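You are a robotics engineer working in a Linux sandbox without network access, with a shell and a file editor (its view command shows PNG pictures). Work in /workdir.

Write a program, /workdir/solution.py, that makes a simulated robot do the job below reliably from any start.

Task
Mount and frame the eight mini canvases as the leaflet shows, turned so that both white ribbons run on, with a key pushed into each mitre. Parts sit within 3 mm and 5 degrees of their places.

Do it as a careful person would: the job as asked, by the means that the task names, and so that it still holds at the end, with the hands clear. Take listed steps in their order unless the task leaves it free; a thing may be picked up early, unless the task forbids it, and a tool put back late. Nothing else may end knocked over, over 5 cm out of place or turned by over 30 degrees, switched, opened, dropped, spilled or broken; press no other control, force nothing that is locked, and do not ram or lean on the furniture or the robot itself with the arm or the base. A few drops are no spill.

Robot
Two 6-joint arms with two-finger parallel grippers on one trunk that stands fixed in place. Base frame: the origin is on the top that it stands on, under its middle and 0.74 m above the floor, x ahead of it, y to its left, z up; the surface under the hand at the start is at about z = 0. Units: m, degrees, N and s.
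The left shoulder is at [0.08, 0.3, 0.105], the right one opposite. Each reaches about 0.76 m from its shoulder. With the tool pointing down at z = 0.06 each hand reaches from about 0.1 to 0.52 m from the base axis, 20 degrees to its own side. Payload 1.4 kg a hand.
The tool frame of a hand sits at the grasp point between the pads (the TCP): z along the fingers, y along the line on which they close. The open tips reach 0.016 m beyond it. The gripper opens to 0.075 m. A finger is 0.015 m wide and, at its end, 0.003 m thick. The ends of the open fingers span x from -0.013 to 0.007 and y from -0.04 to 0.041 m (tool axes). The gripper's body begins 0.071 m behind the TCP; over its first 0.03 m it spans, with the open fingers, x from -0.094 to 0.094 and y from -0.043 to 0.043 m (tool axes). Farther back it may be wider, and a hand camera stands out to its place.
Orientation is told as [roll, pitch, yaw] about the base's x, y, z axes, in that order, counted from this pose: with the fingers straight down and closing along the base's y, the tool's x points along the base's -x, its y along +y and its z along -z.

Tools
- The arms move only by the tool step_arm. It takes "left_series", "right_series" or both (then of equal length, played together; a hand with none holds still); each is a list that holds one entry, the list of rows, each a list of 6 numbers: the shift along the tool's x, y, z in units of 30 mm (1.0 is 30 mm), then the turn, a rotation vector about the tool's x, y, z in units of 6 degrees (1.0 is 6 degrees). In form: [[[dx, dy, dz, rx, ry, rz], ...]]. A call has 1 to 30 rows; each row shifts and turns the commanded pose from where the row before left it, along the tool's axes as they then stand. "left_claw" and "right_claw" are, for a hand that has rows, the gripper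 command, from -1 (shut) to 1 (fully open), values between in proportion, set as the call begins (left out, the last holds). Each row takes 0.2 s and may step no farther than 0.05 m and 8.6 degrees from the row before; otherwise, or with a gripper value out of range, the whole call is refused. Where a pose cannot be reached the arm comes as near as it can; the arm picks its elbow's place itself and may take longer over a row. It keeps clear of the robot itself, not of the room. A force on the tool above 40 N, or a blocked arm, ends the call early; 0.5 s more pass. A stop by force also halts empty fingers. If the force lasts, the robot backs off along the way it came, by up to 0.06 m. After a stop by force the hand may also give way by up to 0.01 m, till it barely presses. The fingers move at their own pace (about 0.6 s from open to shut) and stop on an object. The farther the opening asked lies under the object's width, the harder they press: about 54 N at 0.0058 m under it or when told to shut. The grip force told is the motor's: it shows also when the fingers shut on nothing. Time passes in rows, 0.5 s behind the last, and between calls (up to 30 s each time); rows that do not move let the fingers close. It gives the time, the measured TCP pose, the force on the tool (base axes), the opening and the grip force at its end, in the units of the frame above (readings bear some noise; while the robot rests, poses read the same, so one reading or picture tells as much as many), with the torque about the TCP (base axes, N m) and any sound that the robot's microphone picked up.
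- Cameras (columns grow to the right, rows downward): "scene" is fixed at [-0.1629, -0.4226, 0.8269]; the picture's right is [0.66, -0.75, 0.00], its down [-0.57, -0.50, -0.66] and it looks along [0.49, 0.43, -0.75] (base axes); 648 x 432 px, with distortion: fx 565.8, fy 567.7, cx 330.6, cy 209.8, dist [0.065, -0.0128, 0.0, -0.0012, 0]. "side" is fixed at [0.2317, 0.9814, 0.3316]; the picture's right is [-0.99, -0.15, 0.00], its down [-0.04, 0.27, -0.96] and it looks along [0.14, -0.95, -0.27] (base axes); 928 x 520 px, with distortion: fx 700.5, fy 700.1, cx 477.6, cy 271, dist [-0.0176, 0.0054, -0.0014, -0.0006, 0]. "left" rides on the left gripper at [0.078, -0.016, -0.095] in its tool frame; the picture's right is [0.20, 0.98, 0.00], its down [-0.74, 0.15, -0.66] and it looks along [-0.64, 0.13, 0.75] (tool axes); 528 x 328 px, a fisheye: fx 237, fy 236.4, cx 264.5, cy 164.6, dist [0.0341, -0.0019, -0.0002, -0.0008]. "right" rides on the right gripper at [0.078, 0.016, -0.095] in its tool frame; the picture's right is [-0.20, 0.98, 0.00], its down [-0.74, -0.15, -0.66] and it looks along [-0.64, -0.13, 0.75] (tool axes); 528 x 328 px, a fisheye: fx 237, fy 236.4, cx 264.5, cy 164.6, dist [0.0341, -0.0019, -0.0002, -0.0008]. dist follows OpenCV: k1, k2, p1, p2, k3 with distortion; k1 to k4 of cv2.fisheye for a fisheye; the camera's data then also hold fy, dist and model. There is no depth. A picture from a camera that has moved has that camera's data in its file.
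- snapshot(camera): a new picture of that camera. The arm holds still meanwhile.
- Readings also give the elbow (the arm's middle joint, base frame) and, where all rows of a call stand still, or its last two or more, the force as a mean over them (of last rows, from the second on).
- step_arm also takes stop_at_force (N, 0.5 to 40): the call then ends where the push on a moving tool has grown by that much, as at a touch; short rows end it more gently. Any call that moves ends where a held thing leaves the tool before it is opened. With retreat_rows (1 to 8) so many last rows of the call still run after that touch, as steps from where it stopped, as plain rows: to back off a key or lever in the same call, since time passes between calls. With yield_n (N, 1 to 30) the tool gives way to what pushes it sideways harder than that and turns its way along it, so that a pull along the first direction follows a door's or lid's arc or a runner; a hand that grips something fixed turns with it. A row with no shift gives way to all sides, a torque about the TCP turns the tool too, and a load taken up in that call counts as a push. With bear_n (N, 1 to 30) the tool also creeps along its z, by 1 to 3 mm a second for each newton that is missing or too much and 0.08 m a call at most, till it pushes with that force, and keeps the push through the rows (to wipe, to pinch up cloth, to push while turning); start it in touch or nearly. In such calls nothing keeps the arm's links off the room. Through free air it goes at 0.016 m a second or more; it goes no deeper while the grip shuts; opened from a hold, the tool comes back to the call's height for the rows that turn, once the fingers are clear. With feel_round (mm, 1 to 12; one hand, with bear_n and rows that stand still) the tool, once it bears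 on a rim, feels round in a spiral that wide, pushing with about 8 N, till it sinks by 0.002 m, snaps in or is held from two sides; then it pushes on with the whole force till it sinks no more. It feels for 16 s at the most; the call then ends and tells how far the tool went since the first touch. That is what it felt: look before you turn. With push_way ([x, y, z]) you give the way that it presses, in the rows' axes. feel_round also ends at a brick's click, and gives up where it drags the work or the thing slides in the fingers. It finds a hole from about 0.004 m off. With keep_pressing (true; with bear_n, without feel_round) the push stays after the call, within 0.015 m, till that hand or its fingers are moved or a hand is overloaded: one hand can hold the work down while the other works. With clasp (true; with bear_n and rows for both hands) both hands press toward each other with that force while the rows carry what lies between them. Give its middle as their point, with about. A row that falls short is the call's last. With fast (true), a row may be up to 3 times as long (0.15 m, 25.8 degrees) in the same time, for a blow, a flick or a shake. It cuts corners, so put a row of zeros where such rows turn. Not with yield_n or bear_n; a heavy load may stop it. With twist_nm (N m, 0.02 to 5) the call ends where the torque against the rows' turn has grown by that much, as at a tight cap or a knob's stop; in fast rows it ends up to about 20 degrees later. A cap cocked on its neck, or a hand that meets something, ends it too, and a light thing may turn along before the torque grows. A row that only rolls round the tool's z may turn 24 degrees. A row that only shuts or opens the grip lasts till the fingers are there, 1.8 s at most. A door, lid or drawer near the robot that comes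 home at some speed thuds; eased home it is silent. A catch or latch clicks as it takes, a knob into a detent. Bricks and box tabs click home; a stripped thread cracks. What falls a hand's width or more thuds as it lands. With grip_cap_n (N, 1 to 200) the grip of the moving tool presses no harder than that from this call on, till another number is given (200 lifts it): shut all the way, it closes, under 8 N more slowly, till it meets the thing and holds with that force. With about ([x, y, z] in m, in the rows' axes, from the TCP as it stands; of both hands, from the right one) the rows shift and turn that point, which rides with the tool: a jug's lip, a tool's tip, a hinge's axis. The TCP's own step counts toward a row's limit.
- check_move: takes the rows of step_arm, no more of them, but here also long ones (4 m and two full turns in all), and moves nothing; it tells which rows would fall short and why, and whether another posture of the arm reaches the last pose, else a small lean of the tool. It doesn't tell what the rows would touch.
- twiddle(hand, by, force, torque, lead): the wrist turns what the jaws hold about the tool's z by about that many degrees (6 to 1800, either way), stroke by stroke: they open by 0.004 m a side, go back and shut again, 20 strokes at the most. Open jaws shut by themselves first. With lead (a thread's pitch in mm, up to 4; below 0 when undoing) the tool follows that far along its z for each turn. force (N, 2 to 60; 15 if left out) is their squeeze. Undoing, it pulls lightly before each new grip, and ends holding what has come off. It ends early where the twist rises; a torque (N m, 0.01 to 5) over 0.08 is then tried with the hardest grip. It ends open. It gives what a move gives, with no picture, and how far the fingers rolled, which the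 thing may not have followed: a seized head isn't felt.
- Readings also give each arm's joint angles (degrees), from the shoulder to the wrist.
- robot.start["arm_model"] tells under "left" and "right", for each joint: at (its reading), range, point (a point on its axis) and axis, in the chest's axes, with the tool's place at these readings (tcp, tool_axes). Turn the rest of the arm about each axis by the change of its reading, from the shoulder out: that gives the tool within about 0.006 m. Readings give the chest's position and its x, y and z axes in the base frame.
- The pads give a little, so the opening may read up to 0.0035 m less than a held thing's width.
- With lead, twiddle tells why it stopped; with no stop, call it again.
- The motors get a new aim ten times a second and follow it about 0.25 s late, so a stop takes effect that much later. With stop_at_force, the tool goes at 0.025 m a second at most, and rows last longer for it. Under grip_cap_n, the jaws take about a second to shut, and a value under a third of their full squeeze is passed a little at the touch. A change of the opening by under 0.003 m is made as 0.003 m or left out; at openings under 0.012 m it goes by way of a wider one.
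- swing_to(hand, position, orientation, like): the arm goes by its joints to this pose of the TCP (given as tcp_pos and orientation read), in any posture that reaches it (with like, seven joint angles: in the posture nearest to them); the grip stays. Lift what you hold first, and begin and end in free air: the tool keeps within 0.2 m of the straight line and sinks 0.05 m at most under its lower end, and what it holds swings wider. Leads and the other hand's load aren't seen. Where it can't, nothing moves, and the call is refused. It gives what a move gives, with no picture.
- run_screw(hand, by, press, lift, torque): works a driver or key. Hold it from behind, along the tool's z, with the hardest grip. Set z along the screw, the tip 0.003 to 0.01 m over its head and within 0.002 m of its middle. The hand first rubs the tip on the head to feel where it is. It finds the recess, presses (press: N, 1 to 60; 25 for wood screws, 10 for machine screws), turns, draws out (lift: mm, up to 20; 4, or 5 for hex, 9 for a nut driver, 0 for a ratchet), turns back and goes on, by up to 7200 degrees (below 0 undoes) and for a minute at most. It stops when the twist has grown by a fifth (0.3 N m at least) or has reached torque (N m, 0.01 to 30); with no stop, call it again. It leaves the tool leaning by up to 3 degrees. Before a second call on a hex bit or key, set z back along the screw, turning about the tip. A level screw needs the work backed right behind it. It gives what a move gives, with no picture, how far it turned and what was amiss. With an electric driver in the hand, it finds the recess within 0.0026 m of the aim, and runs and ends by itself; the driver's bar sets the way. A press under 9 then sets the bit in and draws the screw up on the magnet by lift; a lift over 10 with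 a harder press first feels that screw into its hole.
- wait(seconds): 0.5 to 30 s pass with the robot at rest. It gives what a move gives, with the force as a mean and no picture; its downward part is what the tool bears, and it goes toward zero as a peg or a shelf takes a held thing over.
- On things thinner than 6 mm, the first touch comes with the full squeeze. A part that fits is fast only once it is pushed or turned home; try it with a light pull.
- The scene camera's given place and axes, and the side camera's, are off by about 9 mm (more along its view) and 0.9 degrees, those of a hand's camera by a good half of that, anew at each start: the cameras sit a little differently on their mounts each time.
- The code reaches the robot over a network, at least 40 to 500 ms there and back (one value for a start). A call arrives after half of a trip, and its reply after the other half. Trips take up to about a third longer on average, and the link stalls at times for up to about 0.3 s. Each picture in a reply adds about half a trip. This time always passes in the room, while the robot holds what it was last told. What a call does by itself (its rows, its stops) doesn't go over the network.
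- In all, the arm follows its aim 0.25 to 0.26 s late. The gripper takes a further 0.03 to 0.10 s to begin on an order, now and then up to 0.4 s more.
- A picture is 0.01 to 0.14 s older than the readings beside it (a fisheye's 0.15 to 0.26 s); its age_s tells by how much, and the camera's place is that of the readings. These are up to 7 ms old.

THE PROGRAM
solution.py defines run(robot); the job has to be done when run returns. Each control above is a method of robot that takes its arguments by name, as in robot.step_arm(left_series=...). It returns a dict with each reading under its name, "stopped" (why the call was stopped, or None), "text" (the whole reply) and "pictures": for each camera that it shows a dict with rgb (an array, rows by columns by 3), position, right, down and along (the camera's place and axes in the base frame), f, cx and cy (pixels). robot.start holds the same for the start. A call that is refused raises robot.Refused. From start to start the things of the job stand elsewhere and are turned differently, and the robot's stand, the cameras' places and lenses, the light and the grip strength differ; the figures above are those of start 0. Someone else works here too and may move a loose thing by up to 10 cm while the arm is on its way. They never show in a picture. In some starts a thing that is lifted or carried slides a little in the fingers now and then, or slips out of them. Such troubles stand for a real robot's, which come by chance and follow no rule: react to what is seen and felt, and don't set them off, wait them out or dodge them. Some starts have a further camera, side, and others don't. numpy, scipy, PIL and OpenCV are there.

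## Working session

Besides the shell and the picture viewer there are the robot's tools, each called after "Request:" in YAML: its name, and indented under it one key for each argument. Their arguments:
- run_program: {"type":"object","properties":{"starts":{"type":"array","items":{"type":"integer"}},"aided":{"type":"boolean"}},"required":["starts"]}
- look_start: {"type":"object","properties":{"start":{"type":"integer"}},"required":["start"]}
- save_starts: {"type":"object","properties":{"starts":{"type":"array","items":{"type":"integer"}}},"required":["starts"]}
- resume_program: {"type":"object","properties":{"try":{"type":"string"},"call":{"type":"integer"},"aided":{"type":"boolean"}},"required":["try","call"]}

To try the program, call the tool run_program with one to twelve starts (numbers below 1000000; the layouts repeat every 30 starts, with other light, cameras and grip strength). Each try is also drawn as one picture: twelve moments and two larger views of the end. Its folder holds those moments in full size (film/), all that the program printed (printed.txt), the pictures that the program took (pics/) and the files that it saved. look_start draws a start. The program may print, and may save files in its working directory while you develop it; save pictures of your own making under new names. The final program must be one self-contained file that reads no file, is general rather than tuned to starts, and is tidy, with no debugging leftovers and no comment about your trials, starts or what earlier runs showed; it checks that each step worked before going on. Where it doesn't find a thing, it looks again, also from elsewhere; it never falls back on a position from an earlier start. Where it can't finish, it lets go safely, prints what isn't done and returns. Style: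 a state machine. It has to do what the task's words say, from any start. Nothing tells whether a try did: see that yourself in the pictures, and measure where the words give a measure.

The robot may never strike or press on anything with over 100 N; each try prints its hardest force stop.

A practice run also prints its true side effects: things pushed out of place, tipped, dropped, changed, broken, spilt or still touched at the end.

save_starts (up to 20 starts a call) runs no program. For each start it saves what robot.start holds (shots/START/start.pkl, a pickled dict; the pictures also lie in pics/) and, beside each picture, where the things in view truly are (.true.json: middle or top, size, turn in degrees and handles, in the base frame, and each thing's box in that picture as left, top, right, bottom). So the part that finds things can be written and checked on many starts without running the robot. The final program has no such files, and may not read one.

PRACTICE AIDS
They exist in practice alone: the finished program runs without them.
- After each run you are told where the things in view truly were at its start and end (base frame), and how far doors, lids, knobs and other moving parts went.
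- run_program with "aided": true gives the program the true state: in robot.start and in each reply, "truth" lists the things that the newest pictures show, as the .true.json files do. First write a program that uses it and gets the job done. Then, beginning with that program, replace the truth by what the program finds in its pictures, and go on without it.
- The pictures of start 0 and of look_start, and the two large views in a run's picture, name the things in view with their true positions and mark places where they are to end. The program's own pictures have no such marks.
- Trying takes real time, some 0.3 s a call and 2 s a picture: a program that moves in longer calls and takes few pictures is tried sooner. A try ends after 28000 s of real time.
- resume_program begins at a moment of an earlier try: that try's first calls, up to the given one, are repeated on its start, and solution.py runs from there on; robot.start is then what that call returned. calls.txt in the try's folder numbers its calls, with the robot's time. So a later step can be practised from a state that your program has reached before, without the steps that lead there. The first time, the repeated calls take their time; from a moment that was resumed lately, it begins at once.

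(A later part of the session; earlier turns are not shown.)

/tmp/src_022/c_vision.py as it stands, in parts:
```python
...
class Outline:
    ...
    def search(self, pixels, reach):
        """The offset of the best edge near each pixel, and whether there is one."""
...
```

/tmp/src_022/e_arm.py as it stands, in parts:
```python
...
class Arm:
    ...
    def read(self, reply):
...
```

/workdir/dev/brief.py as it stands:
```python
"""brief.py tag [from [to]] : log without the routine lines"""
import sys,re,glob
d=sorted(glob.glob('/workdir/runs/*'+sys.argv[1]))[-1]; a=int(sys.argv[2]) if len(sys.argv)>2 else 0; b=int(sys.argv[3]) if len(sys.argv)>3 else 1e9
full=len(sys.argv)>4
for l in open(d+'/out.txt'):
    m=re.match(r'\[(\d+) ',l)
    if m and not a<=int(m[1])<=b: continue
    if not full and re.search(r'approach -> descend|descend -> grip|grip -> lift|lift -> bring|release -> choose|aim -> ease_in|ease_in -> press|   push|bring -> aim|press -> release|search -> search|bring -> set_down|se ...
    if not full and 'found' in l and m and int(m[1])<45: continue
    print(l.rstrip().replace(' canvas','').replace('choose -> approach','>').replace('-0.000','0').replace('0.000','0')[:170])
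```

```bash
cd /workdir/dev; cat fv.py shots.py stats.py resume.py ed.py
```

```text
"""fv.py ncols scale w h tag:call[:partname]... : fit of the part in hand/at hand, cropped round it"""
from snap import *
from vis import *
g=load(); globals().update(g)
Ms={}; ims=[]; w,h=int(sys.argv[3]),int(sys.argv[4])
for a in sys.argv[5:]:
    tag,c,*nm=a.split(':'); c=int(c); M=Ms[tag]=Ms.get(tag) or Moments(g,tag)
    while c not in M.S: c+=1
    sc,arm,pic,part,st=M.at(c)
    bodies=sc.nearby(arm) if nm==['all'] else [part]
    _,fit=sc.match(arm,pic,bodies); u=pic.pixels(apply(part.place(),[(0,0,.008)]))[0]
    x0,y0=max(0,int(u[0]-w/2)),max(0,int(u[1]-h/2))
    ims.append(draw(pic.rgb,[] if nm==['raw'] else dots(fit),float(sys.argv[2]),(x0,y0,x0+w,y0+h),text=a.split('_')[1]+' %.2f'%fit.shares[bodies.index(part)]))
tile(ims,int(sys.argv[1]),'/workdir/v/a.png')
"""shots.py rundir ncols scale x0,y0,x1,y1 call..."""
from replay import *
from vis import *
L=records(rundir(sys.argv[1])); crop=[int(v) for v in sys.argv[4].split(',')]; ims=[]
for c in map(int,sys.argv[5:]):
    while L[c][0]!='snapshot': c+=1
    p=list(dec(L[c][2])['pictures'].values())[0]
    ims.append(draw(p['rgb'],[],float(sys.argv[3]),crop,text=str(c)))
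tile(ims,int(sys.argv[2]),'/workdir/v/a.png')
"""stats.py kind glob... : every dip of that kind of part and its outcome"""
import sys,re,glob
kind=sys.argv[1]
for pat in sys.argv[2:]:
  for d in sorted(glob.glob('/workdir/runs/'+pat)):
    try: L=open(d+'/out.txt').read().split('\n')
    except: continue
    cur=None; pend=None
    for l in L:
        m=re.search(r'(choose -> approach|bring -> aim) (.*?) \(.*?\) (left|right) cost \S+ pitch (\d+) (\w+) \((\S+) (\S+)',l)
        if m: cur=m.groups()
        if cur and kind in cur[1]:
            if 'aim -> press' in l: pend=l
            elif re.search(r'press ->|!! press',l):
                f=lambda s: re.sub(r'\s+',' ',s.split('->')[-1].split(' ',2)[-1]) if s else 'NODIP'
                print(d[-12:].replace('_start','/').replace('s/',''),l.split()[0][1:],cur[2][0],'p'+cur[3],cur[5],f(pend),'|',l.split()[4] if '->' in l else 'STOP',f(l).split(' m')[0]); pend=None
"""resume.py tag call state [extra.py] : solution.py that goes on from a snapshot of an earlier run (needs its snaps.pkl)"""
from replay import *
import base64,zlib
tag,call,state=sys.argv[1],int(sys.argv[2]),sys.argv[3]
d=rundir(tag); S=pickle.load(open(d+'/snaps.pkl','rb')); st=S[call]; L=records(d); start=dec(L[0][2])
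start={k:v for k,v in start.items() if k not in('text','arm_model')}
start['pictures']={k:dict(p,rgb=np.zeros_like(p['rgb'])) for k,p in start['pictures'].items() if k in('left','right')}
blob=base64.b85encode(zlib.compress(pickle.dumps((st,start)))).decode()
src=''.join(open(f).read().rstrip('\n')+'\n\n\n' for f in sorted(glob.glob('/workdir/src/*.py')))
src+='''
import base64,zlib,pickle
_ST,_START=pickle.loads(zlib.decompress(base64.b85decode(%r)))
def _main(robot):
    robot.start=_START; st=_ST; j=Job(robot); sc=j.scene
    sc.belief.covariance=st['cov'].copy(); sc.board.pose=st['board']; sc.leaflet_places=st['leaf']; arms={a.name:a for a in sc.arms}
    for a,v in zip(sc.arms,st['arms']): vars(a).update(v)
    for p,(T,seat,h) in zip(sc.parts,st['parts']):
        p.pose,p.seat,p.holder=T,seat,arms.get(h)
        if h: arms[h].load=p
    for p,r in zip(sc.parts,st.get('rolls',[])): p.lay(r)
    j.survey=sv=Survey(sc); sv.bare[:]=sv.map[...,1]<sc.board.pose[1,3]+.33
    j.part=None if st['part'] is None else sc.parts[st['part']]
    j.carry=Carry(0,arms[st['arm']],st['grip'],None if st['seat'] is None else sc.board.pose@st['seat'],st['seat'])
    j.stage=[p for p in sc.parts if p.seat is None][0].kind; j.looks_left=6
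    if 'prepare' in globals(): prepare(j)
    j.wake=getattr(j,%r); j.run()
'''%(blob,state)
if len(sys.argv)>4: src+=open(sys.argv[4]).read()
src+=open('/workdir/dev/hooks.py').read()+open('/workdir/dev/harness.py').read()
open('/workdir/solution.py','w').write(src); compile(src,'s','exec'); print(d,st['stack'],len(src))
def sub(f,a,b,n=1):
    f='/workdir/'+(f if '/' in f else __import__('glob').glob('/workdir/src/'+f+'_*.py')[0][9:])
    s=open(f).read(); assert s.count(a)>=1,(f,a); assert n!=1 or s.count(a)==1,('many',f,a); open(f,'w').write(s.replace(a,b))
def between(f,a,b,new):
    f='/workdir/'+(f if '/' in f else __import__('glob').glob('/workdir/src/'+f+'_*.py')[0][9:])
    s=open(f).read(); i=s.index(a); j=s.index(b,i) if b else len(s); open(f,'w').write(s[:i]+new+s[j:])
```

```bash
cd /workdir/dev; python brief.py 022_start114 380 700 | head -120
```

```text
[394 753s] choose -> inspect
[397 762s] inspect -> choose pu0.5/0.3 bl0.6/0.2 te0.6/0.2 gr0.4/0.1 pi0.7/0.2 re0.4/0.2 or0.2/0.3 ye0.5/0.4 lo0.4/1.0 lo0.4/0.4 sh0.3/0.4 sh0.9/0.3
[397 762s] > key (0.050 0.121 0 y102 t0) right cost 0.15 pitch 0 seat (0.243 0.024 0.028 y135 t0) sb0
[408 785s] !! bring NoWay
[410 788s] recover -> bring
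[410 788s] !! bring NoWay
[412 791s] recover -> bring
[412 791s] !! bring NoWay
[414 794s] recover -> bring
[414 794s] !! bring NoWay
[416 797s] recover -> bring
[416 797s] !! bring NoWay
[418 800s] recover -> bring
[418 800s] !! bring NoWay
[420 803s] recover -> bring
[420 803s] !! bring NoWay
[422 806s] recover -> bring
[422 806s] !! bring NoWay
[424 808s] recover -> bring
[424 808s] !! bring NoWay
[426 811s] recover -> bring
[426 811s] !! bring NoWay
[428 814s] recover -> bring
[428 814s] !! bring NoWay
[430 817s] recover -> bring
[430 817s] !! bring NoWay
[434 824s]    LOST key True
[435 826s] recover -> search
[437 831s]    found key (0.049 0.123 0 y-77 t0) fallen roll 0
[437 831s] > key (0.479 -0.041 0 y-52 t0) right cost 0.48 pitch 20 seat (0.243 0.024 0.028 y-45 t0) sb0
[468 875s] ease_in -> withdraw [ 0.40  0.53 10.94  0.09  0.86  0.16] m0 n0 [1.4 2.  5.1]
[469 877s] withdraw -> aim
[483 895s] > key (0.523 0.431 0 y-64 t0) left cost 0.52 pitch 20 seat (0.401 0.023 0.028 y-135 t0) sb0
[516 945s] > key (0.489 0.384 0 y-165 t0) left cost 0.88 pitch 10 STAGE (0.254 0.404 0.003 y-163 t0) sb0
[530 971s] > key (0.253 0.404 0 y-164 t0) left cost 0.00 pitch 0 seat (0.244 0.313 0.028 y45 t0) sb0
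[562 1021s] choose -> None
```

```bash
cd /workdir/dev; python brief.py 022_start103 270 420 | head -80; python brief.py 022_start79 520 700 | head -60
```

```text
[271 469s]    LOST long bar False
[271 469s] approach -> search
[273 474s]    found long bar (0.469 -0.156 0 y-87 t0)
[273 474s] > long bar (0.515 -0.137 0 y88 t0) right cost 0.54 pitch 10 seat (0.236 -0.124 0.014 y90 t0) sb0
[292 500s] !! aim Interrupted stopped in row 5 (right hand): the held thing left the tool; the commanded pose is now the measured one
[294 502s]    LOST long bar True
[295 504s] recover -> search
[297 507s]    slot long bar roll 0 0.0+1.0
[297 507s]    found long bar (0.236 -0.124 0.013 y90 t0) fallen roll 0
[297 507s] choose -> examine
[299 512s]    slot long bar roll 0 1.0+1.0
[299 512s]    slot long bar roll 0 0.0+1.0
[299 512s] examine -> choose
[299 512s] > long bar (0.236 -0.124 0.014 y90 t1) right cost 0.87 pitch 0 seat (0.236 -0.124 0.014 y90 t0) sb1
[302 516s]    LOST long bar False
[302 516s] approach -> search
[304 520s]    found long bar (0.229 -0.119 0.023 y-90 t4) fallen roll 0
[304 520s] choose -> examine
[306 525s] examine -> choose
[306 525s] choose -> examine
[308 529s] examine -> choose
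[308 529s] choose -> examine
[310 533s] examine -> choose
[310 533s] choose -> examine
[312 538s]    slot long bar roll 0 2.0+1.0
[312 538s] examine -> choose
[312 538s] > long bar (0.229 -0.119 0.023 y-90 t4) right cost 0.09 pitch 0 seat (0.401 -0.125 0.014 y-90 t0) sb2
[316 547s]    MOVED long bar (0.235 -0.124 0.017 y-90 t3)
[316 547s] approach -> choose [ -2.13   6.42 -56.59  -0.49  -1.21   0.07]
[316 547s] > long bar (0.235 -0.124 0.016 y-90 t4) right cost 0.83 pitch 0 seat (0.401 -0.125 0.014 y-90 t0) sb3
[344 578s] > long bar (0.469 -0.156 0 y-87 t0) right cost 0.18 pitch 0 seat (0.236 -0.124 0.014 y90 t0) sb1
[364 610s] choose -> inspect
[366 614s] inspect -> choose pu0.6/0.2 bl0.5/0.2 te0.5/0.3 gr0.5/0.2 pi0.3/0.6 re0.6/0.3 or0.7/0.2 ye0.7/0.2 lo0.5/0.1 lo0.9/0.6
[366 614s] > short bar (0.422 -0.352 0 y177 t0) right cost 0.02 pitch 0 seat (0.317 -0.272 0.014 y180 t0) sb0
[369 622s]    slot long bar roll 0 0.0+1.0
[389 644s] ease_in -> withdraw [ 0.04  1.40 17.69  0.71  2.13 -0.28] m0 n0 [-1.7  0.   6.2]
[390 646s] withdraw -> aim
[403 658s] ease_in -> withdraw [-1.35  0.87 18.02  0.36  2.02 -0.36] m1 n0 [ 0.  -0.5  7.2]
[404 660s] withdraw -> aim
[415 672s] ease_in -> withdraw [-0.31  1.69 18.80  0.90  1.08  0.03] m2 n0 [0.1 0.4 8.9]
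[417 676s] withdraw -> bring
[548 899s] choose -> inspect
[550 902s]    MOVED long bar (0.407 0.024 0.019 y-90 t1)
[552 906s] inspect -> choose pu0.4/0.3 bl0.3/0.4 te0.7/0.2 gr0.3/0.3 pi0.6/0.4 re0.5/0.2 or0.5/0.2 ye0.5/0.2 lo0.4/0.2 lo0.7/0.4 sh0.8/1.1 sh0.4/0.4 ke1.1/0.5 ke0.9/0.5 k
[552 906s] > key (0.404 -0.119 0.028 y-135 t2) right cost 0.48 pitch 0 seat (0.404 -0.119 0.028 y45 t0) sb2
[556 915s]    LOST key False
[556 915s] approach -> search
[573 954s] choose -> search
[603 1054s] choose -> search
[607 1063s]    found key (0.417 -0.118 0.034 y-136 t28) fallen roll 0
[607 1063s] > key (0.417 -0.118 0.034 y-136 t28) right cost 2.06 pitch 26 seat (0.403 -0.119 0.028 y-135 t0) sb9
[610 1076s]    LOST key False
[610 1076s] approach -> search
[632 1141s] choose -> search
[660 1234s] choose -> None
```

```bash
sleep 420; cat /tmp/s1.txt /tmp/s2.txt; ls /workdir/runs/022_start*/snaps.pkl
```

```text
022_start114 216
022_start79 215
022_start108 361
022_start71 238
022_start103 531
/workdir/runs/022_start103/snaps.pkl
/workdir/runs/022_start108/snaps.pkl
/workdir/runs/022_start114/snaps.pkl
/workdir/runs/022_start71/snaps.pkl
/workdir/runs/022_start79/snaps.pkl
```

```bash
cd /workdir/dev; cat > stats.py <<'E'
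"""stats.py kind glob... : every dip of that kind of part and its outcome"""
import sys,re,glob
kind=sys.argv[1]; n=ok=0
for pat in sys.argv[2:]:
  for d in sorted(glob.glob('/workdir/runs/'+pat)):
    try: L=open(d+'/out.txt').read().split('\n')
    except: continue
    cur=None; pend=None
    for l in L:
        m=re.search(r'(choose -> approach|bring -> aim) (.*?) \(.*?\) (left|right) cost \S+ pitch (\d+) (\w+) \((\S+) (\S+)',l)
        if m: cur=m.groups()
        if cur and kind in cur[1]:
            if 'aim -> ease_in' in l: pend=l
            elif re.search(r'ease_in ->|!! ease_in',l):
                f=lambda s: re.sub(r'\s+',' ',s.split('->')[-1].split(' ',2)[-1]) if s else 'NODIP'
                good='-> press' in l; n+=1; ok+=good
                if not good or 'ALL' in __import__('os').environ: print(d[-12:].replace('_start','/').replace('s/',''),l.split()[0][1:],cur[2][0],'p'+cur[3],cur[5],cur[6],f(pend),'|',l.split()[4] if '->' in l else 'STOP',f(l).split(' m')[0])
                pend=None
print(ok,'of',n)
E
python stats.py bar '022*' | cut -c1-190; python stats.py canvas '022*' | cut -c1-190; python stats.py key '022*' | cut -c1-190
```

```text
022/103 389 r p0 0.317 -0.272 [ 0.36 1.58 17.78 0.61 2.03 -0.40] m0 n2 [-3.4 0.9 4.2]  | withdraw [ 0.04 1.40 17.69 0.71 2.13 -0.28]
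022/103 403 r p0 0.317 -0.272 [-0.88 1.66 18.36 0.13 1.77 0.08] m1 n2 [-3.3 0.2 6. ]  | withdraw [-1.35 0.87 18.02 0.36 2.02 -0.36]
022/103 415 r p0 0.317 -0.272 [-0.18 1.92 18.40 0.78 1.61 0.08] m2 n1 [-3.9 0.1 5.4]  | withdraw [-0.31 1.69 18.80 0.90 1.08 0.03]
022/103 428 r p12 0.318 -0.273 [-0.43 0.96 20.02 0.05 0.21 -0.13] m3 n0 [-3.1 0.1 6.9]  | withdraw [-0.66 0.23 19.33 0.20 0.72 -0.61]
022/103 440 r p12 0.318 -0.273 [ 0.10 1.60 20.17 0.55 -0.27 0.13] m4 n1 [-3.8 0.5 6.9]  | withdraw [ 0.08 1.19 18.17 0.63 1.54 -0.14]
022/103 452 r p12 0.318 -0.273 [-0.98 1.82 18.44 0.06 1.29 0.14] m5 n1 [-3.5 0.9 4.6]  | withdraw [-0.73 0.41 16.73 0.30 2.59 -0.48]
022/103 484 l p0 0.320 0.023 [-0.10 1.76 19.81 0.19 -0.44 0.04] m0 n2 [-3.4 2.9 3.8]  | withdraw [ 3.26 -2.01 18.73 -0.57 -1.54 0.16]
022/103 496 l p0 0.320 0.023 [ 0.05 1.88 19.44 0.24 -1.04 0.22] m1 n1 [-2.2 2.5 4.6]  | withdraw [ 0.11 1.04 17.71 0.46 -2.57 0.33]
022/103 508 l p0 0.320 0.023 [ 0.53 2.08 20.02 0.01 -0.60 -0.22] m2 n1 [-2.6 2.7 4.5]  | withdraw [ 2.08 -0.21 18.72 -0.04 -1.66 0.35]
022/103 525 l p5 0.320 0.022 [ 0.78 0.90 20.03 -0.14 -0.55 -0.16] m3 n2 [-3.1 1.5 3.6]  | withdraw [ 0.75 -0.51 18.03 0.01 -2.22 0.37]
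022/103 537 l p5 0.320 0.022 [ 1.17 1.89 19.88 0.91 -0.99 -0.22] m4 n1 [-3.7 3.1 3.7]  | withdraw [ 1.91 -1.45 18.96 -0.24 -1.58 -0.17]
022/103 549 l p5 0.320 0.022 [-0.57 1.76 20.61 0.51 -0.46 0.08] m5 n1 [-3.5 3. 3.7]  | withdraw [-0.02 0.79 17.91 0.15 -2.29 0.04]
022/103 579 r p10 0.318 -0.273 [ 0.03 0.93 17.21 0.00 2.62 -0.16] m0 n1 [-5.5 -0.6 5. ]  | withdraw [-2.01 -0.62 18.63 -0.02 1.43 -0.21]
022/103 591 r p10 0.318 -0.273 [ 0.29 1.62 17.71 0.11 2.11 -0.21] m1 n1 [-4. 0.7 6.1]  | withdraw [-1.28 -0.42 18.22 -0.05 1.88 -0.48]
022/103 603 r p10 0.318 -0.273 [ 0.58 2.60 18.54 0.33 1.41 -0.03] m2 n1 [-3.5 -0.5 5.4]  | withdraw [-0.63 0.40 18.04 0.46 2.01 -0.27]
022/103 618 r p2 0.318 -0.273 [-0.57 1.03 17.81 -0.13 2.15 -0.04] m3 n1 [-3.2 0.1 5.3]  | withdraw [-0.77 0.21 18.70 0.09 1.46 -0.48]
022/103 630 r p2 0.318 -0.273 [ 0.39 2.09 18.82 0.61 1.57 0.04] m4 n1 [-3.6 0.1 5.6]  | withdraw [ 0.02 1.28 18.77 0.61 1.44 -0.12]
022/103 644 r p2 0.318 -0.273 [-0.36 1.08 17.81 0.02 2.23 -0.14] m5 n2 [-3.8 -0.1 4.1]  | withdraw [-0.89 0.34 18.34 0.12 1.62 -0.30]
022/103 674 l p0 0.320 0.023 [-0.06 2.00 19.74 0.27 -0.35 -0.02] m0 n1 [-4.1 2.2 3.5]  | withdraw [ 2.54 -1.26 18.64 -0.13 -1.52 0.23]
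022/103 686 l p0 0.320 0.023 [-0.24 2.07 19.50 0.37 -0.88 -0.04] m1 n1 [-1.5 1. 4.9]  | withdraw [ 1.84 -0.57 18.53 -0.06 -1.69 -0.08]
022/103 696 l p0 0.320 0.023 [-0.44 2.29 19.64 -0.14 -0.89 -0.14] m2 n0 [-3.3 3. 4.7]  | withdraw [-0.22 1.15 18.08 0.05 -2.06 0.17]
022/103 709 l p6 0.320 0.023 [-0.36 1.24 19.88 0.15 -0.70 -0.15] m3 n0 [-5.1 3. 2.4]  | withdraw [ 0.24 -0.05 18.57 -0.13 -2.05 -0.06]
022/103 721 l p6 0.320 0.023 [ 1.41 1.16 19.74 0.25 -1.16 -0.26] m4 n1 [-3.8 2.5 3.9]  | withdraw [-0.25 -0.02 16.88 0.11 -3.32 0.08]
022/103 733 l p6 0.320 0.023 [-0.85 0.95 18.98 0.02 -1.87 -0.19] m5 n1 [-4.2 3.8 2.7]  | withdraw [ 2.23 -4.44 19.82 -1.12 -1.07 -0.05]
022/103 775 r p10 0.318 -0.272 [-0.03 1.56 17.31 0.16 2.35 -0.20] m0 n1 [-4.9 -1.2 5. ]  | withdraw [-0.50 1.20 17.56 0.30 2.12 -0.26]
022/103 789 r p10 0.318 -0.272 [ 0.20 2.09 17.92 0.50 1.72 -0.10] m1 n2 [-5.5 0.2 6.5]  | withdraw [-0.06 1.61 17.66 0.67 1.94 -0.26]
022/103 801 r p10 0.318 -0.272 [-0.30 2.48 17.98 0.34 1.75 0.23] m2 n1 [-4.4 0.2 5.3]  | withdraw [-0.71 1.03 16.98 0.61 2.59 -0.44]
022/103 818 r p2 0.318 -0.272 [-0.19 0.62 18.55 0.42 1.29 0.11] m3 n2 [-3.6 -0.4 5.3]  | withdraw [-0.42 0.27 18.74 0.38 1.00 -0.04]
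022/103 832 r p2 0.318 -0.272 [-0.03 1.60 19.08 0.26 0.61 -0.05] m4 n2 [-4. -0.2 6.6]  | withdraw [-0.30 1.14 16.46 0.55 3.00 -0.29]
022/103 844 r p2 0.318 -0.272 [-0.28 1.55 19.30 0.40 0.28 0.32] m5 n1 [-3.9 -0.9 5.8]  | withdraw [-0.47 0.52 18.78 0.56 1.14 -0.35]
022/103 873 r p10 0.319 -0.272 [ 0.58 2.19 18.42 0.75 1.34 -0.07] m0 n1 [-3.8 0.5 5.2]  | withdraw [ 0.39 1.78 19.48 0.86 0.49 -0.18]
022/103 885 r p10 0.319 -0.272 [-0.08 1.89 18.16 -0.09 1.54 0.02] m1 n1 [-2.7 1.6 5. ]  | withdraw [-0.76 -0.08 17.55 0.20 2.14 -0.38]
022/103 897 r p10 0.319 -0.272 [-0.06 2.50 18.22 0.70 1.28 0.16] m2 n1 [-2.6 -0.1 5.9]  | withdraw [-0.06 2.02 18.94 0.90 0.67 0.01]
022/103 912 r p18 0.319 -0.272 [ 0.54 0.85 17.92 -0.07 0.25 -0.11] m3 n1 [-2.6 0. 5.5]  | withdraw [ 0.19 0.25 17.59 0.11 1.26 -0.37]
022/103 924 r p18 0.319 -0.272 [ 0.74 1.37 17.83 0.12 0.62 0.15] m4 n1 [-3. 0.5 4.9]  | withdraw [-0.20 -0.76 16.55 0.12 1.54 0.15]
022/103 934 r p18 0.319 -0.272 [-0.26 2.19 17.82 -0.05 0.70 0.04] m5 n0 [-2.5 0.7 4.5]  | withdraw [-0.45 1.43 17.80 0.14 0.86 -0.41]
022/103 963 r p10 0.320 0.024 [ 0.13 1.66 19.39 -0.14 -0.41 -0.01] m0 n1 [-2.1 -2.5 2.7]  | withdraw [-0.46 0.16 18.70 0.46 -1.01 0.28]
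022/103 979 r p10 0.320 0.024 [ 0.24 1.75 19.57 0.22 -0.32 -0.19] m1 n3 [-1.8 -1.9 2.7]  | withdraw [ 0.29 0.65 19.27 0.54 -0.62 0.25]
022/103 991 r p10 0.320 0.024 [ 0.42 2.43 19.99 0.15 -0.07 -0.23] m2 n1 [-1.6 -2.8 3.2]  | withdraw [ 0.47 1.84 19.15 0.77 -0.77 0.09]
022/103 1004 r p9 0.320 0.024 [ 0.33 0.75 19.39 -0.23 -0.41 -0.02] m3 n0 [-2.5 -2. 2.1]  | withdraw [ 0.68 0.69 19.30 0.74 -0.68 -0.06]
022/103 1016 r p9 0.320 0.024 [ 0.77 2.04 19.49 0.35 -0.53 -0.10] m4 n1 [-1.8 -2.1 2.3]  | withdraw [ 0.97 1.06 19.21 0.74 -0.86 0.38]
022/103 1030 r p9 0.320 0.024 [ 0.07 2.29 20.05 0.21 -0.09 -0.12] m5 n2 [-0.8 -3.1 2.5]  | withdraw [ 0.94 0.86 19.37 0.82 -0.68 -0.01]
022/103 1059 r p5 0.318 -0.271 [-0.04 1.53 18.87 -0.06 0.81 0.01] m0 n1 [-5.3 0.6 5.8]  | withdraw [-3.19 -1.68 17.97 -0.28 1.81 0.07]
022/103 1073 r p5 0.318 -0.271 [-0.16 1.65 20.52 -0.39 -0.52 -0.01] m1 n2 [-5.2 -0.8 7.8]  | withdraw [-0.22 1.32 19.44 0.76 0.58 -0.10]
022/103 1087 r p5 0.318 -0.271 [-0.33 2.33 19.72 -0.19 0.23 0.01] m2 n2 [-4.5 -0.2 7.3]  | withdraw [-0.22 1.70 19.58 0.60 0.44 -0.46]
022/103 1102 r p7 0.318 -0.272 [ 0.46 0.74 19.91 -0.00 0.02 0.02] m3 n1 [-3.5 0.1 6.6]  | withdraw [ 0.39 0.25 19.77 0.10 0.23 -0.23]
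022/103 1114 r p7 0.318 -0.272 [ 0.69 1.49 19.86 0.31 0.11 -0.11] m4 n1 [-3.8 0. 5.9]  | withdraw [ 0.65 0.93 19.78 0.39 0.23 -0.33]
022/103 1130 r p7 0.318 -0.272 [-1.33 1.52 19.85 0.26 0.17 0.18] m5 n3 [-4. 1.1 5.2]  | withdraw [-1.33 0.89 19.53 0.27 0.44 -0.14]
022/103 1165 r p20 0.321 0.023 [-0.62 1.28 19.62 -0.29 -0.23 -0.16] m0 n3 [-4.3 -4.1 2.6]  | withdraw [-0.02 0.87 19.05 0.52 -0.77 0.11]
022/103 1177 r p20 0.321 0.023 [ 0.34 1.62 19.08 -0.19 -0.69 0.02] m1 n1 [-2.1 -2.7 2.5]  | withdraw [ 0.58 1.34 18.93 0.65 -1.01 0.29]
022/103 1193 r p20 0.321 0.023 [-0.31 2.37 18.95 -0.27 -0.76 0.19] m2 n3 [-4. -3.6 3.3]  | withdraw [ 0.16 1.95 18.97 0.78 -0.99 0.42]
022/103 1210 r p17 0.320 0.023 [ 0.38 0.82 19.60 -0.39 -0.32 -0.08] m3 n2 [-3.2 -3.8 2.9]  | withdraw [ 0.90 0.64 18.94 0.42 -0.99 0.14]
022/103 1222 r p17 0.320 0.023 [ 0.11 1.79 19.43 -0.08 -0.45 -0.24] m4 n1 [-3.5 -2.7 2.7]  | withdraw [ 0.62 1.37 18.88 0.79 -1.03 0.14]
022/103 1234 r p17 0.320 0.023 [-0.06 1.93 19.32 0.23 -0.66 -0.09] m5 n1 [-2.5 -2.5 2.9]  | withdraw [ 0.43 1.66 19.16 0.59 -0.79 0.20]
022/103 1263 r p0 0.317 -0.271 [ 0.01 1.74 18.06 0.70 1.61 -0.09] m0 n1 [-4.4 -0.2 5.2]  | withdraw [-0.27 1.11 17.49 0.73 2.25 -0.43]
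022/103 1275 r p0 0.317 -0.271 [-0.01 1.28 17.91 0.08 1.91 0.18] m1 n1 [-3.1 0.8 5.2]  | withdraw [-0.48 0.32 17.96 0.28 1.87 -0.55]
022/103 1287 r p0 0.317 -0.271 [ 0.28 2.34 18.94 0.53 1.01 -0.02] m2 n1 [-2.9 -0.2 5.9]  | withdraw [-2.36 0.28 18.99 0.54 0.97 -0.44]
022/103 1302 r p9 0.319 -0.272 [-0.26 1.03 19.98 -0.05 0.13 -0.11] m3 n1 [-3.7 0.1 6.9]  | withdraw [-0.55 0.39 19.40 0.39 0.59 -0.59]
022/103 1314 r p9 0.319 -0.272 [ 0.25 1.67 20.17 0.71 -0.31 0.05] m4 n1 [-4.4 -0.3 7.1]  | withdraw [ 0.26 1.33 17.44 0.98 2.25 -0.25]
022/103 1326 r p9 0.319 -0.272 [-0.71 1.60 17.71 0.23 1.64 -0.08] m5 n1 [-3.7 0.7 4.7]  | withdraw [-0.89 1.01 16.79 0.33 2.41 -0.41]
46 of 106
96 of 96
022/108 513 r p9 0.403 -0.082 [ 0.23 -0.49 11.58 -1.62 -0.20 -0.46] m0 n4 [-4.6 -2.8 2.7]  | withdraw [ 0.04 -0.54 11.94 -1.01 -0.22 -0.17]
022/108 523 r p9 0.403 -0.082 [-0.10 -0.54 11.14 -0.95 0.35 -0.02] m1 n1 [-2.9 -2. 3.6]  | withdraw [-0.10 -0.68 11.07 -1.28 0.36 0.00]
022/108 537 r p9 0.403 -0.082 [-0.36 0.55 11.17 -0.69 0.26 -0.11] m2 n3 [-2.7 -1.9 4.4]  | withdraw [-0.37 0.68 11.11 -0.39 0.26 -0.25]
022/108 550 r p7 0.403 -0.082 [ 0.20 -1.26 12.24 -0.78 0.10 0.26] m3 n1 [-4.6 -3.4 3. ]  | withdraw [ 0.20 -1.46 12.18 -0.95 0.14 0.18]
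022/108 576 r p7 0.403 -0.082 [ 0.66 0.89 13.20 -0.27 0.43 -0.16] m4 n9 [-3.1 -1.8 3.5]  | withdraw [ 0.58 0.76 13.15 -0.53 0.37 0.16]
022/108 588 r p7 0.403 -0.082 [-0.58 -0.46 13.18 -0.93 0.31 -0.02] m5 n2 [-5.6 -2.6 3.4]  | withdraw [-0.67 -0.67 13.12 -1.05 0.28 -0.03]
022/108 627 r p10 0.404 -0.082 [-0.35 -0.09 11.52 -2.20 0.90 -0.11] m0 n7 [-3.2 -2.1 3.4]  | withdraw [-0.38 -0.26 12.01 -0.94 0.46 0.27]
022/108 641 r p10 0.404 -0.082 [ 0.03 -0.08 11.01 -0.84 0.16 0.07] m1 n3 [-2.4 -1.5 4.3]  | withdraw [-0.12 -0.30 10.90 -1.07 0.15 0.01]
022/108 655 r p10 0.404 -0.082 [-0.01 0.29 11.78 -0.72 0.12 -0.17] m2 n3 [-3.3 -1.4 3.2]  | withdraw [-0.15 -0.01 11.54 -0.93 0.15 -0.21]
022/108 678 r p6 0.404 -0.081 [-0.35 -1.31 12.90 -1.21 0.11 0.06] m3 n6 [-1.6 -1. 5.3]  | withdraw [-0.40 -1.49 12.70 -1.30 0.18 0.02]
022/108 688 r p6 0.404 -0.081 [ 0.40 -0.61 12.88 -0.94 0.05 0.51] m4 n1 [-2.5 -1.3 4.5]  | withdraw [ 0.34 -1.03 12.70 -1.23 0.08 0.07]
022/108 714 r p6 0.404 -0.081 [-0.43 -0.38 12.67 -0.80 0.35 -0.33] m5 n9 [-2.5 -1.8 4.9]  | withdraw [-0.60 -0.58 12.59 -0.81 0.24 -0.15]
022/108 743 r p0 0.403 -0.081 [-0.16 -0.39 11.25 -0.41 0.76 0.28] m0 n2 [-3.9 -3.5 3.6]  | withdraw [-0.18 -0.54 11.11 -0.72 0.69 0.18]
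022/108 753 r p0 0.403 -0.081 [-0.17 0.12 10.27 -0.19 0.24 0.42] m1 n1 [-2.3 -1.8 4.7]  | withdraw [-0.17 0.18 10.26 -0.43 0.27 0.23]
022/108 763 r p0 0.403 -0.081 [-0.05 0.51 10.60 -0.12 0.17 0.08] m2 n1 [-4.9 -3.5 2.3]  | withdraw [-0.08 0.60 10.70 -0.13 0.18 0.01]
022/108 780 r p2 0.404 -0.081 [-0.05 -1.10 11.66 -0.46 0.57 -1.45] m3 n3 [-2.6 -0.7 4.6]  | withdraw [-0.25 -1.09 11.57 -0.69 0.41 -0.48]
022/108 794 r p2 0.404 -0.081 [ 0.45 -0.61 12.19 -0.72 0.29 -0.87] m4 n3 [-3.5 -2.6 2.7]  | withdraw [ 0.14 -0.70 11.97 -0.89 0.36 -0.35]
022/108 863 r p0 0.404 -0.081 [ 0.03 -0.04 10.91 -0.46 0.64 -1.10] m0 n6 [-3.5 -1.9 2.9]  | withdraw [-0.21 -0.31 10.76 -0.68 0.34 -0.05]
022/114 468 r p20 0.242 0.024 [ 0.26 0.21 10.98 -1.80 0.29 0.19] m0 n5 [-0.7 -1.3 4.6]  | withdraw [ 0.40 0.53 10.94 0.09 0.86 0.16]
/022/66 490 l p10 0.399 0.118 [ 0.22 0.32 11.42 0.68 0.03 0.22] m0 n0 [-2.5 1.3 2.7]  | withdraw [ 0.19 0.25 11.34 1.02 -0.01 -0.52]
43 of 63
```

```bash
cd /workdir/dev; export OMP_NUM_THREADS=1 OPENBLAS_NUM_THREADS=1; python brief.py 022_start108 300 900 | grep -v "withdraw" | head -60; python fv.py 3 5 110 90 022_start108:510 022_start108:510:raw 022_start108:513 022_start108:575 022_start108:575:raw 022_start108:875
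```

```text
[308 486s] choose -> inspect
[310 490s]    MOVED purple (0.354 -0.128 0.018 y-90 t4)
[312 492s] inspect -> choose pu0.4/0.1 bl0.3/0.7 te0.4/0.2 gr0.3/0.3 pi0.5/0.4 re0.9/0.2 or0.6/0.4 ye1.0/0.3 lo0.5/0.2 lo0.6/0.5
[312 492s] > short bar (0.340 -0.435 0 y-180 t0) right cost 0.01 pitch 0 seat (0.324 -0.373 0.014 y180 t0) sb0
[332 518s] > short bar (0.336 -0.009 0 y-1 t0) right cost 0.03 pitch 0 seat (0.324 -0.079 0.014 y-0 t0) sb0
[356 545s] choose -> inspect
[358 548s] inspect -> choose pu0.5/0.3 bl0.3/0.6 te0.5/0.2 gr0.3/0.3 pi0.5/0.2 re0.7/0.2 or0.5/0.3 ye0.9/0.2 lo0.7/0.2 lo0.3/0.3 sh0.7/0.2 sh0.3/0.5
[358 548s] > key (0.323 0.043 0 y141 t0) right cost 0.14 pitch 10 seat (0.403 -0.371 0.028 y45 t0) sb0
[386 579s] > key (0.467 0.081 0 y30 t0) left cost 0.29 pitch 10 seat (0.244 -0.082 0.028 y45 t0) sb0
[413 612s] > key (0.190 -0.290 0 y-22 t0) right cost 0.60 pitch 10 seat (0.244 -0.371 0.028 y-45 t0) sb0
[440 646s] > key (0.146 -0.311 0 y-58 t0) right cost 1.88 pitch 19 STAGE (0.109 -0.550 0.003 y-174 t0) sb0
[450 665s] !! lift Interrupted stopped in row 9 (right hand): the held thing left the tool; the commanded pose is now the measured one
[452 666s]    LOST key True
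[452 666s] recover -> search
[454 669s]    found key (0.200 -0.363 0 y-26 t0) fallen roll 0
[454 669s] > key (0.200 -0.363 0 y-26 t0) right cost 1.94 pitch 10 STAGE (0.238 -0.504 0.003 y-106 t0) sb1
[463 687s] !! grip Interrupted stopped in row 3 (right hand): the held thing left the tool; the commanded pose is now the measured one
[466 691s] recover -> search
[466 691s] > key (0.200 -0.363 0 y-26 t0) right cost 2.18 pitch 10 STAGE (0.208 -0.513 0.003 y3 t0) sb2
[469 698s]    LOST key False
[469 698s] approach -> search
[471 702s]    found key (0.179 -0.371 0 y-118 t0) fallen roll 0
[471 702s] > key (0.179 -0.371 0 y-118 t0) right cost 1.37 pitch 15 STAGE (0.155 -0.495 0.003 y-59 t0) sb3
[488 738s] > key (0.169 -0.097 0 y93 t0) right cost 0.62 pitch 10 seat (0.403 -0.082 0.028 y135 t0) sb3
[596 845s] > key (0.144 -0.536 0 y5 t0) right cost 0.16 pitch 10 seat (0.404 -0.082 0.028 y135 t0) sb5
[722 966s] > key (0.145 -0.536 0 y5 t0) right cost 0.40 pitch 0 seat (0.403 -0.081 0.028 y135 t0) sb8
[834 1081s] > key (0.116 -0.514 0 y45 t0) right cost 1.30 pitch 0 seat (0.404 -0.081 0.028 y135 t0) sb11
[886 1132s] choose -> inspect
[888 1136s] inspect -> None pu0.6/0.1 bl0.2/0.6 te0.6/0.1 gr0.3/0.2 pi0.6/0.1 re0.4/0.2 or0.5/0.3 ye0.7/0.1 lo0.6/0.2 lo0.7/0.6 sh0.6/0.3 sh0.7/0.4 ke1.2/0.3 ke1.0/0.4 ke
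```

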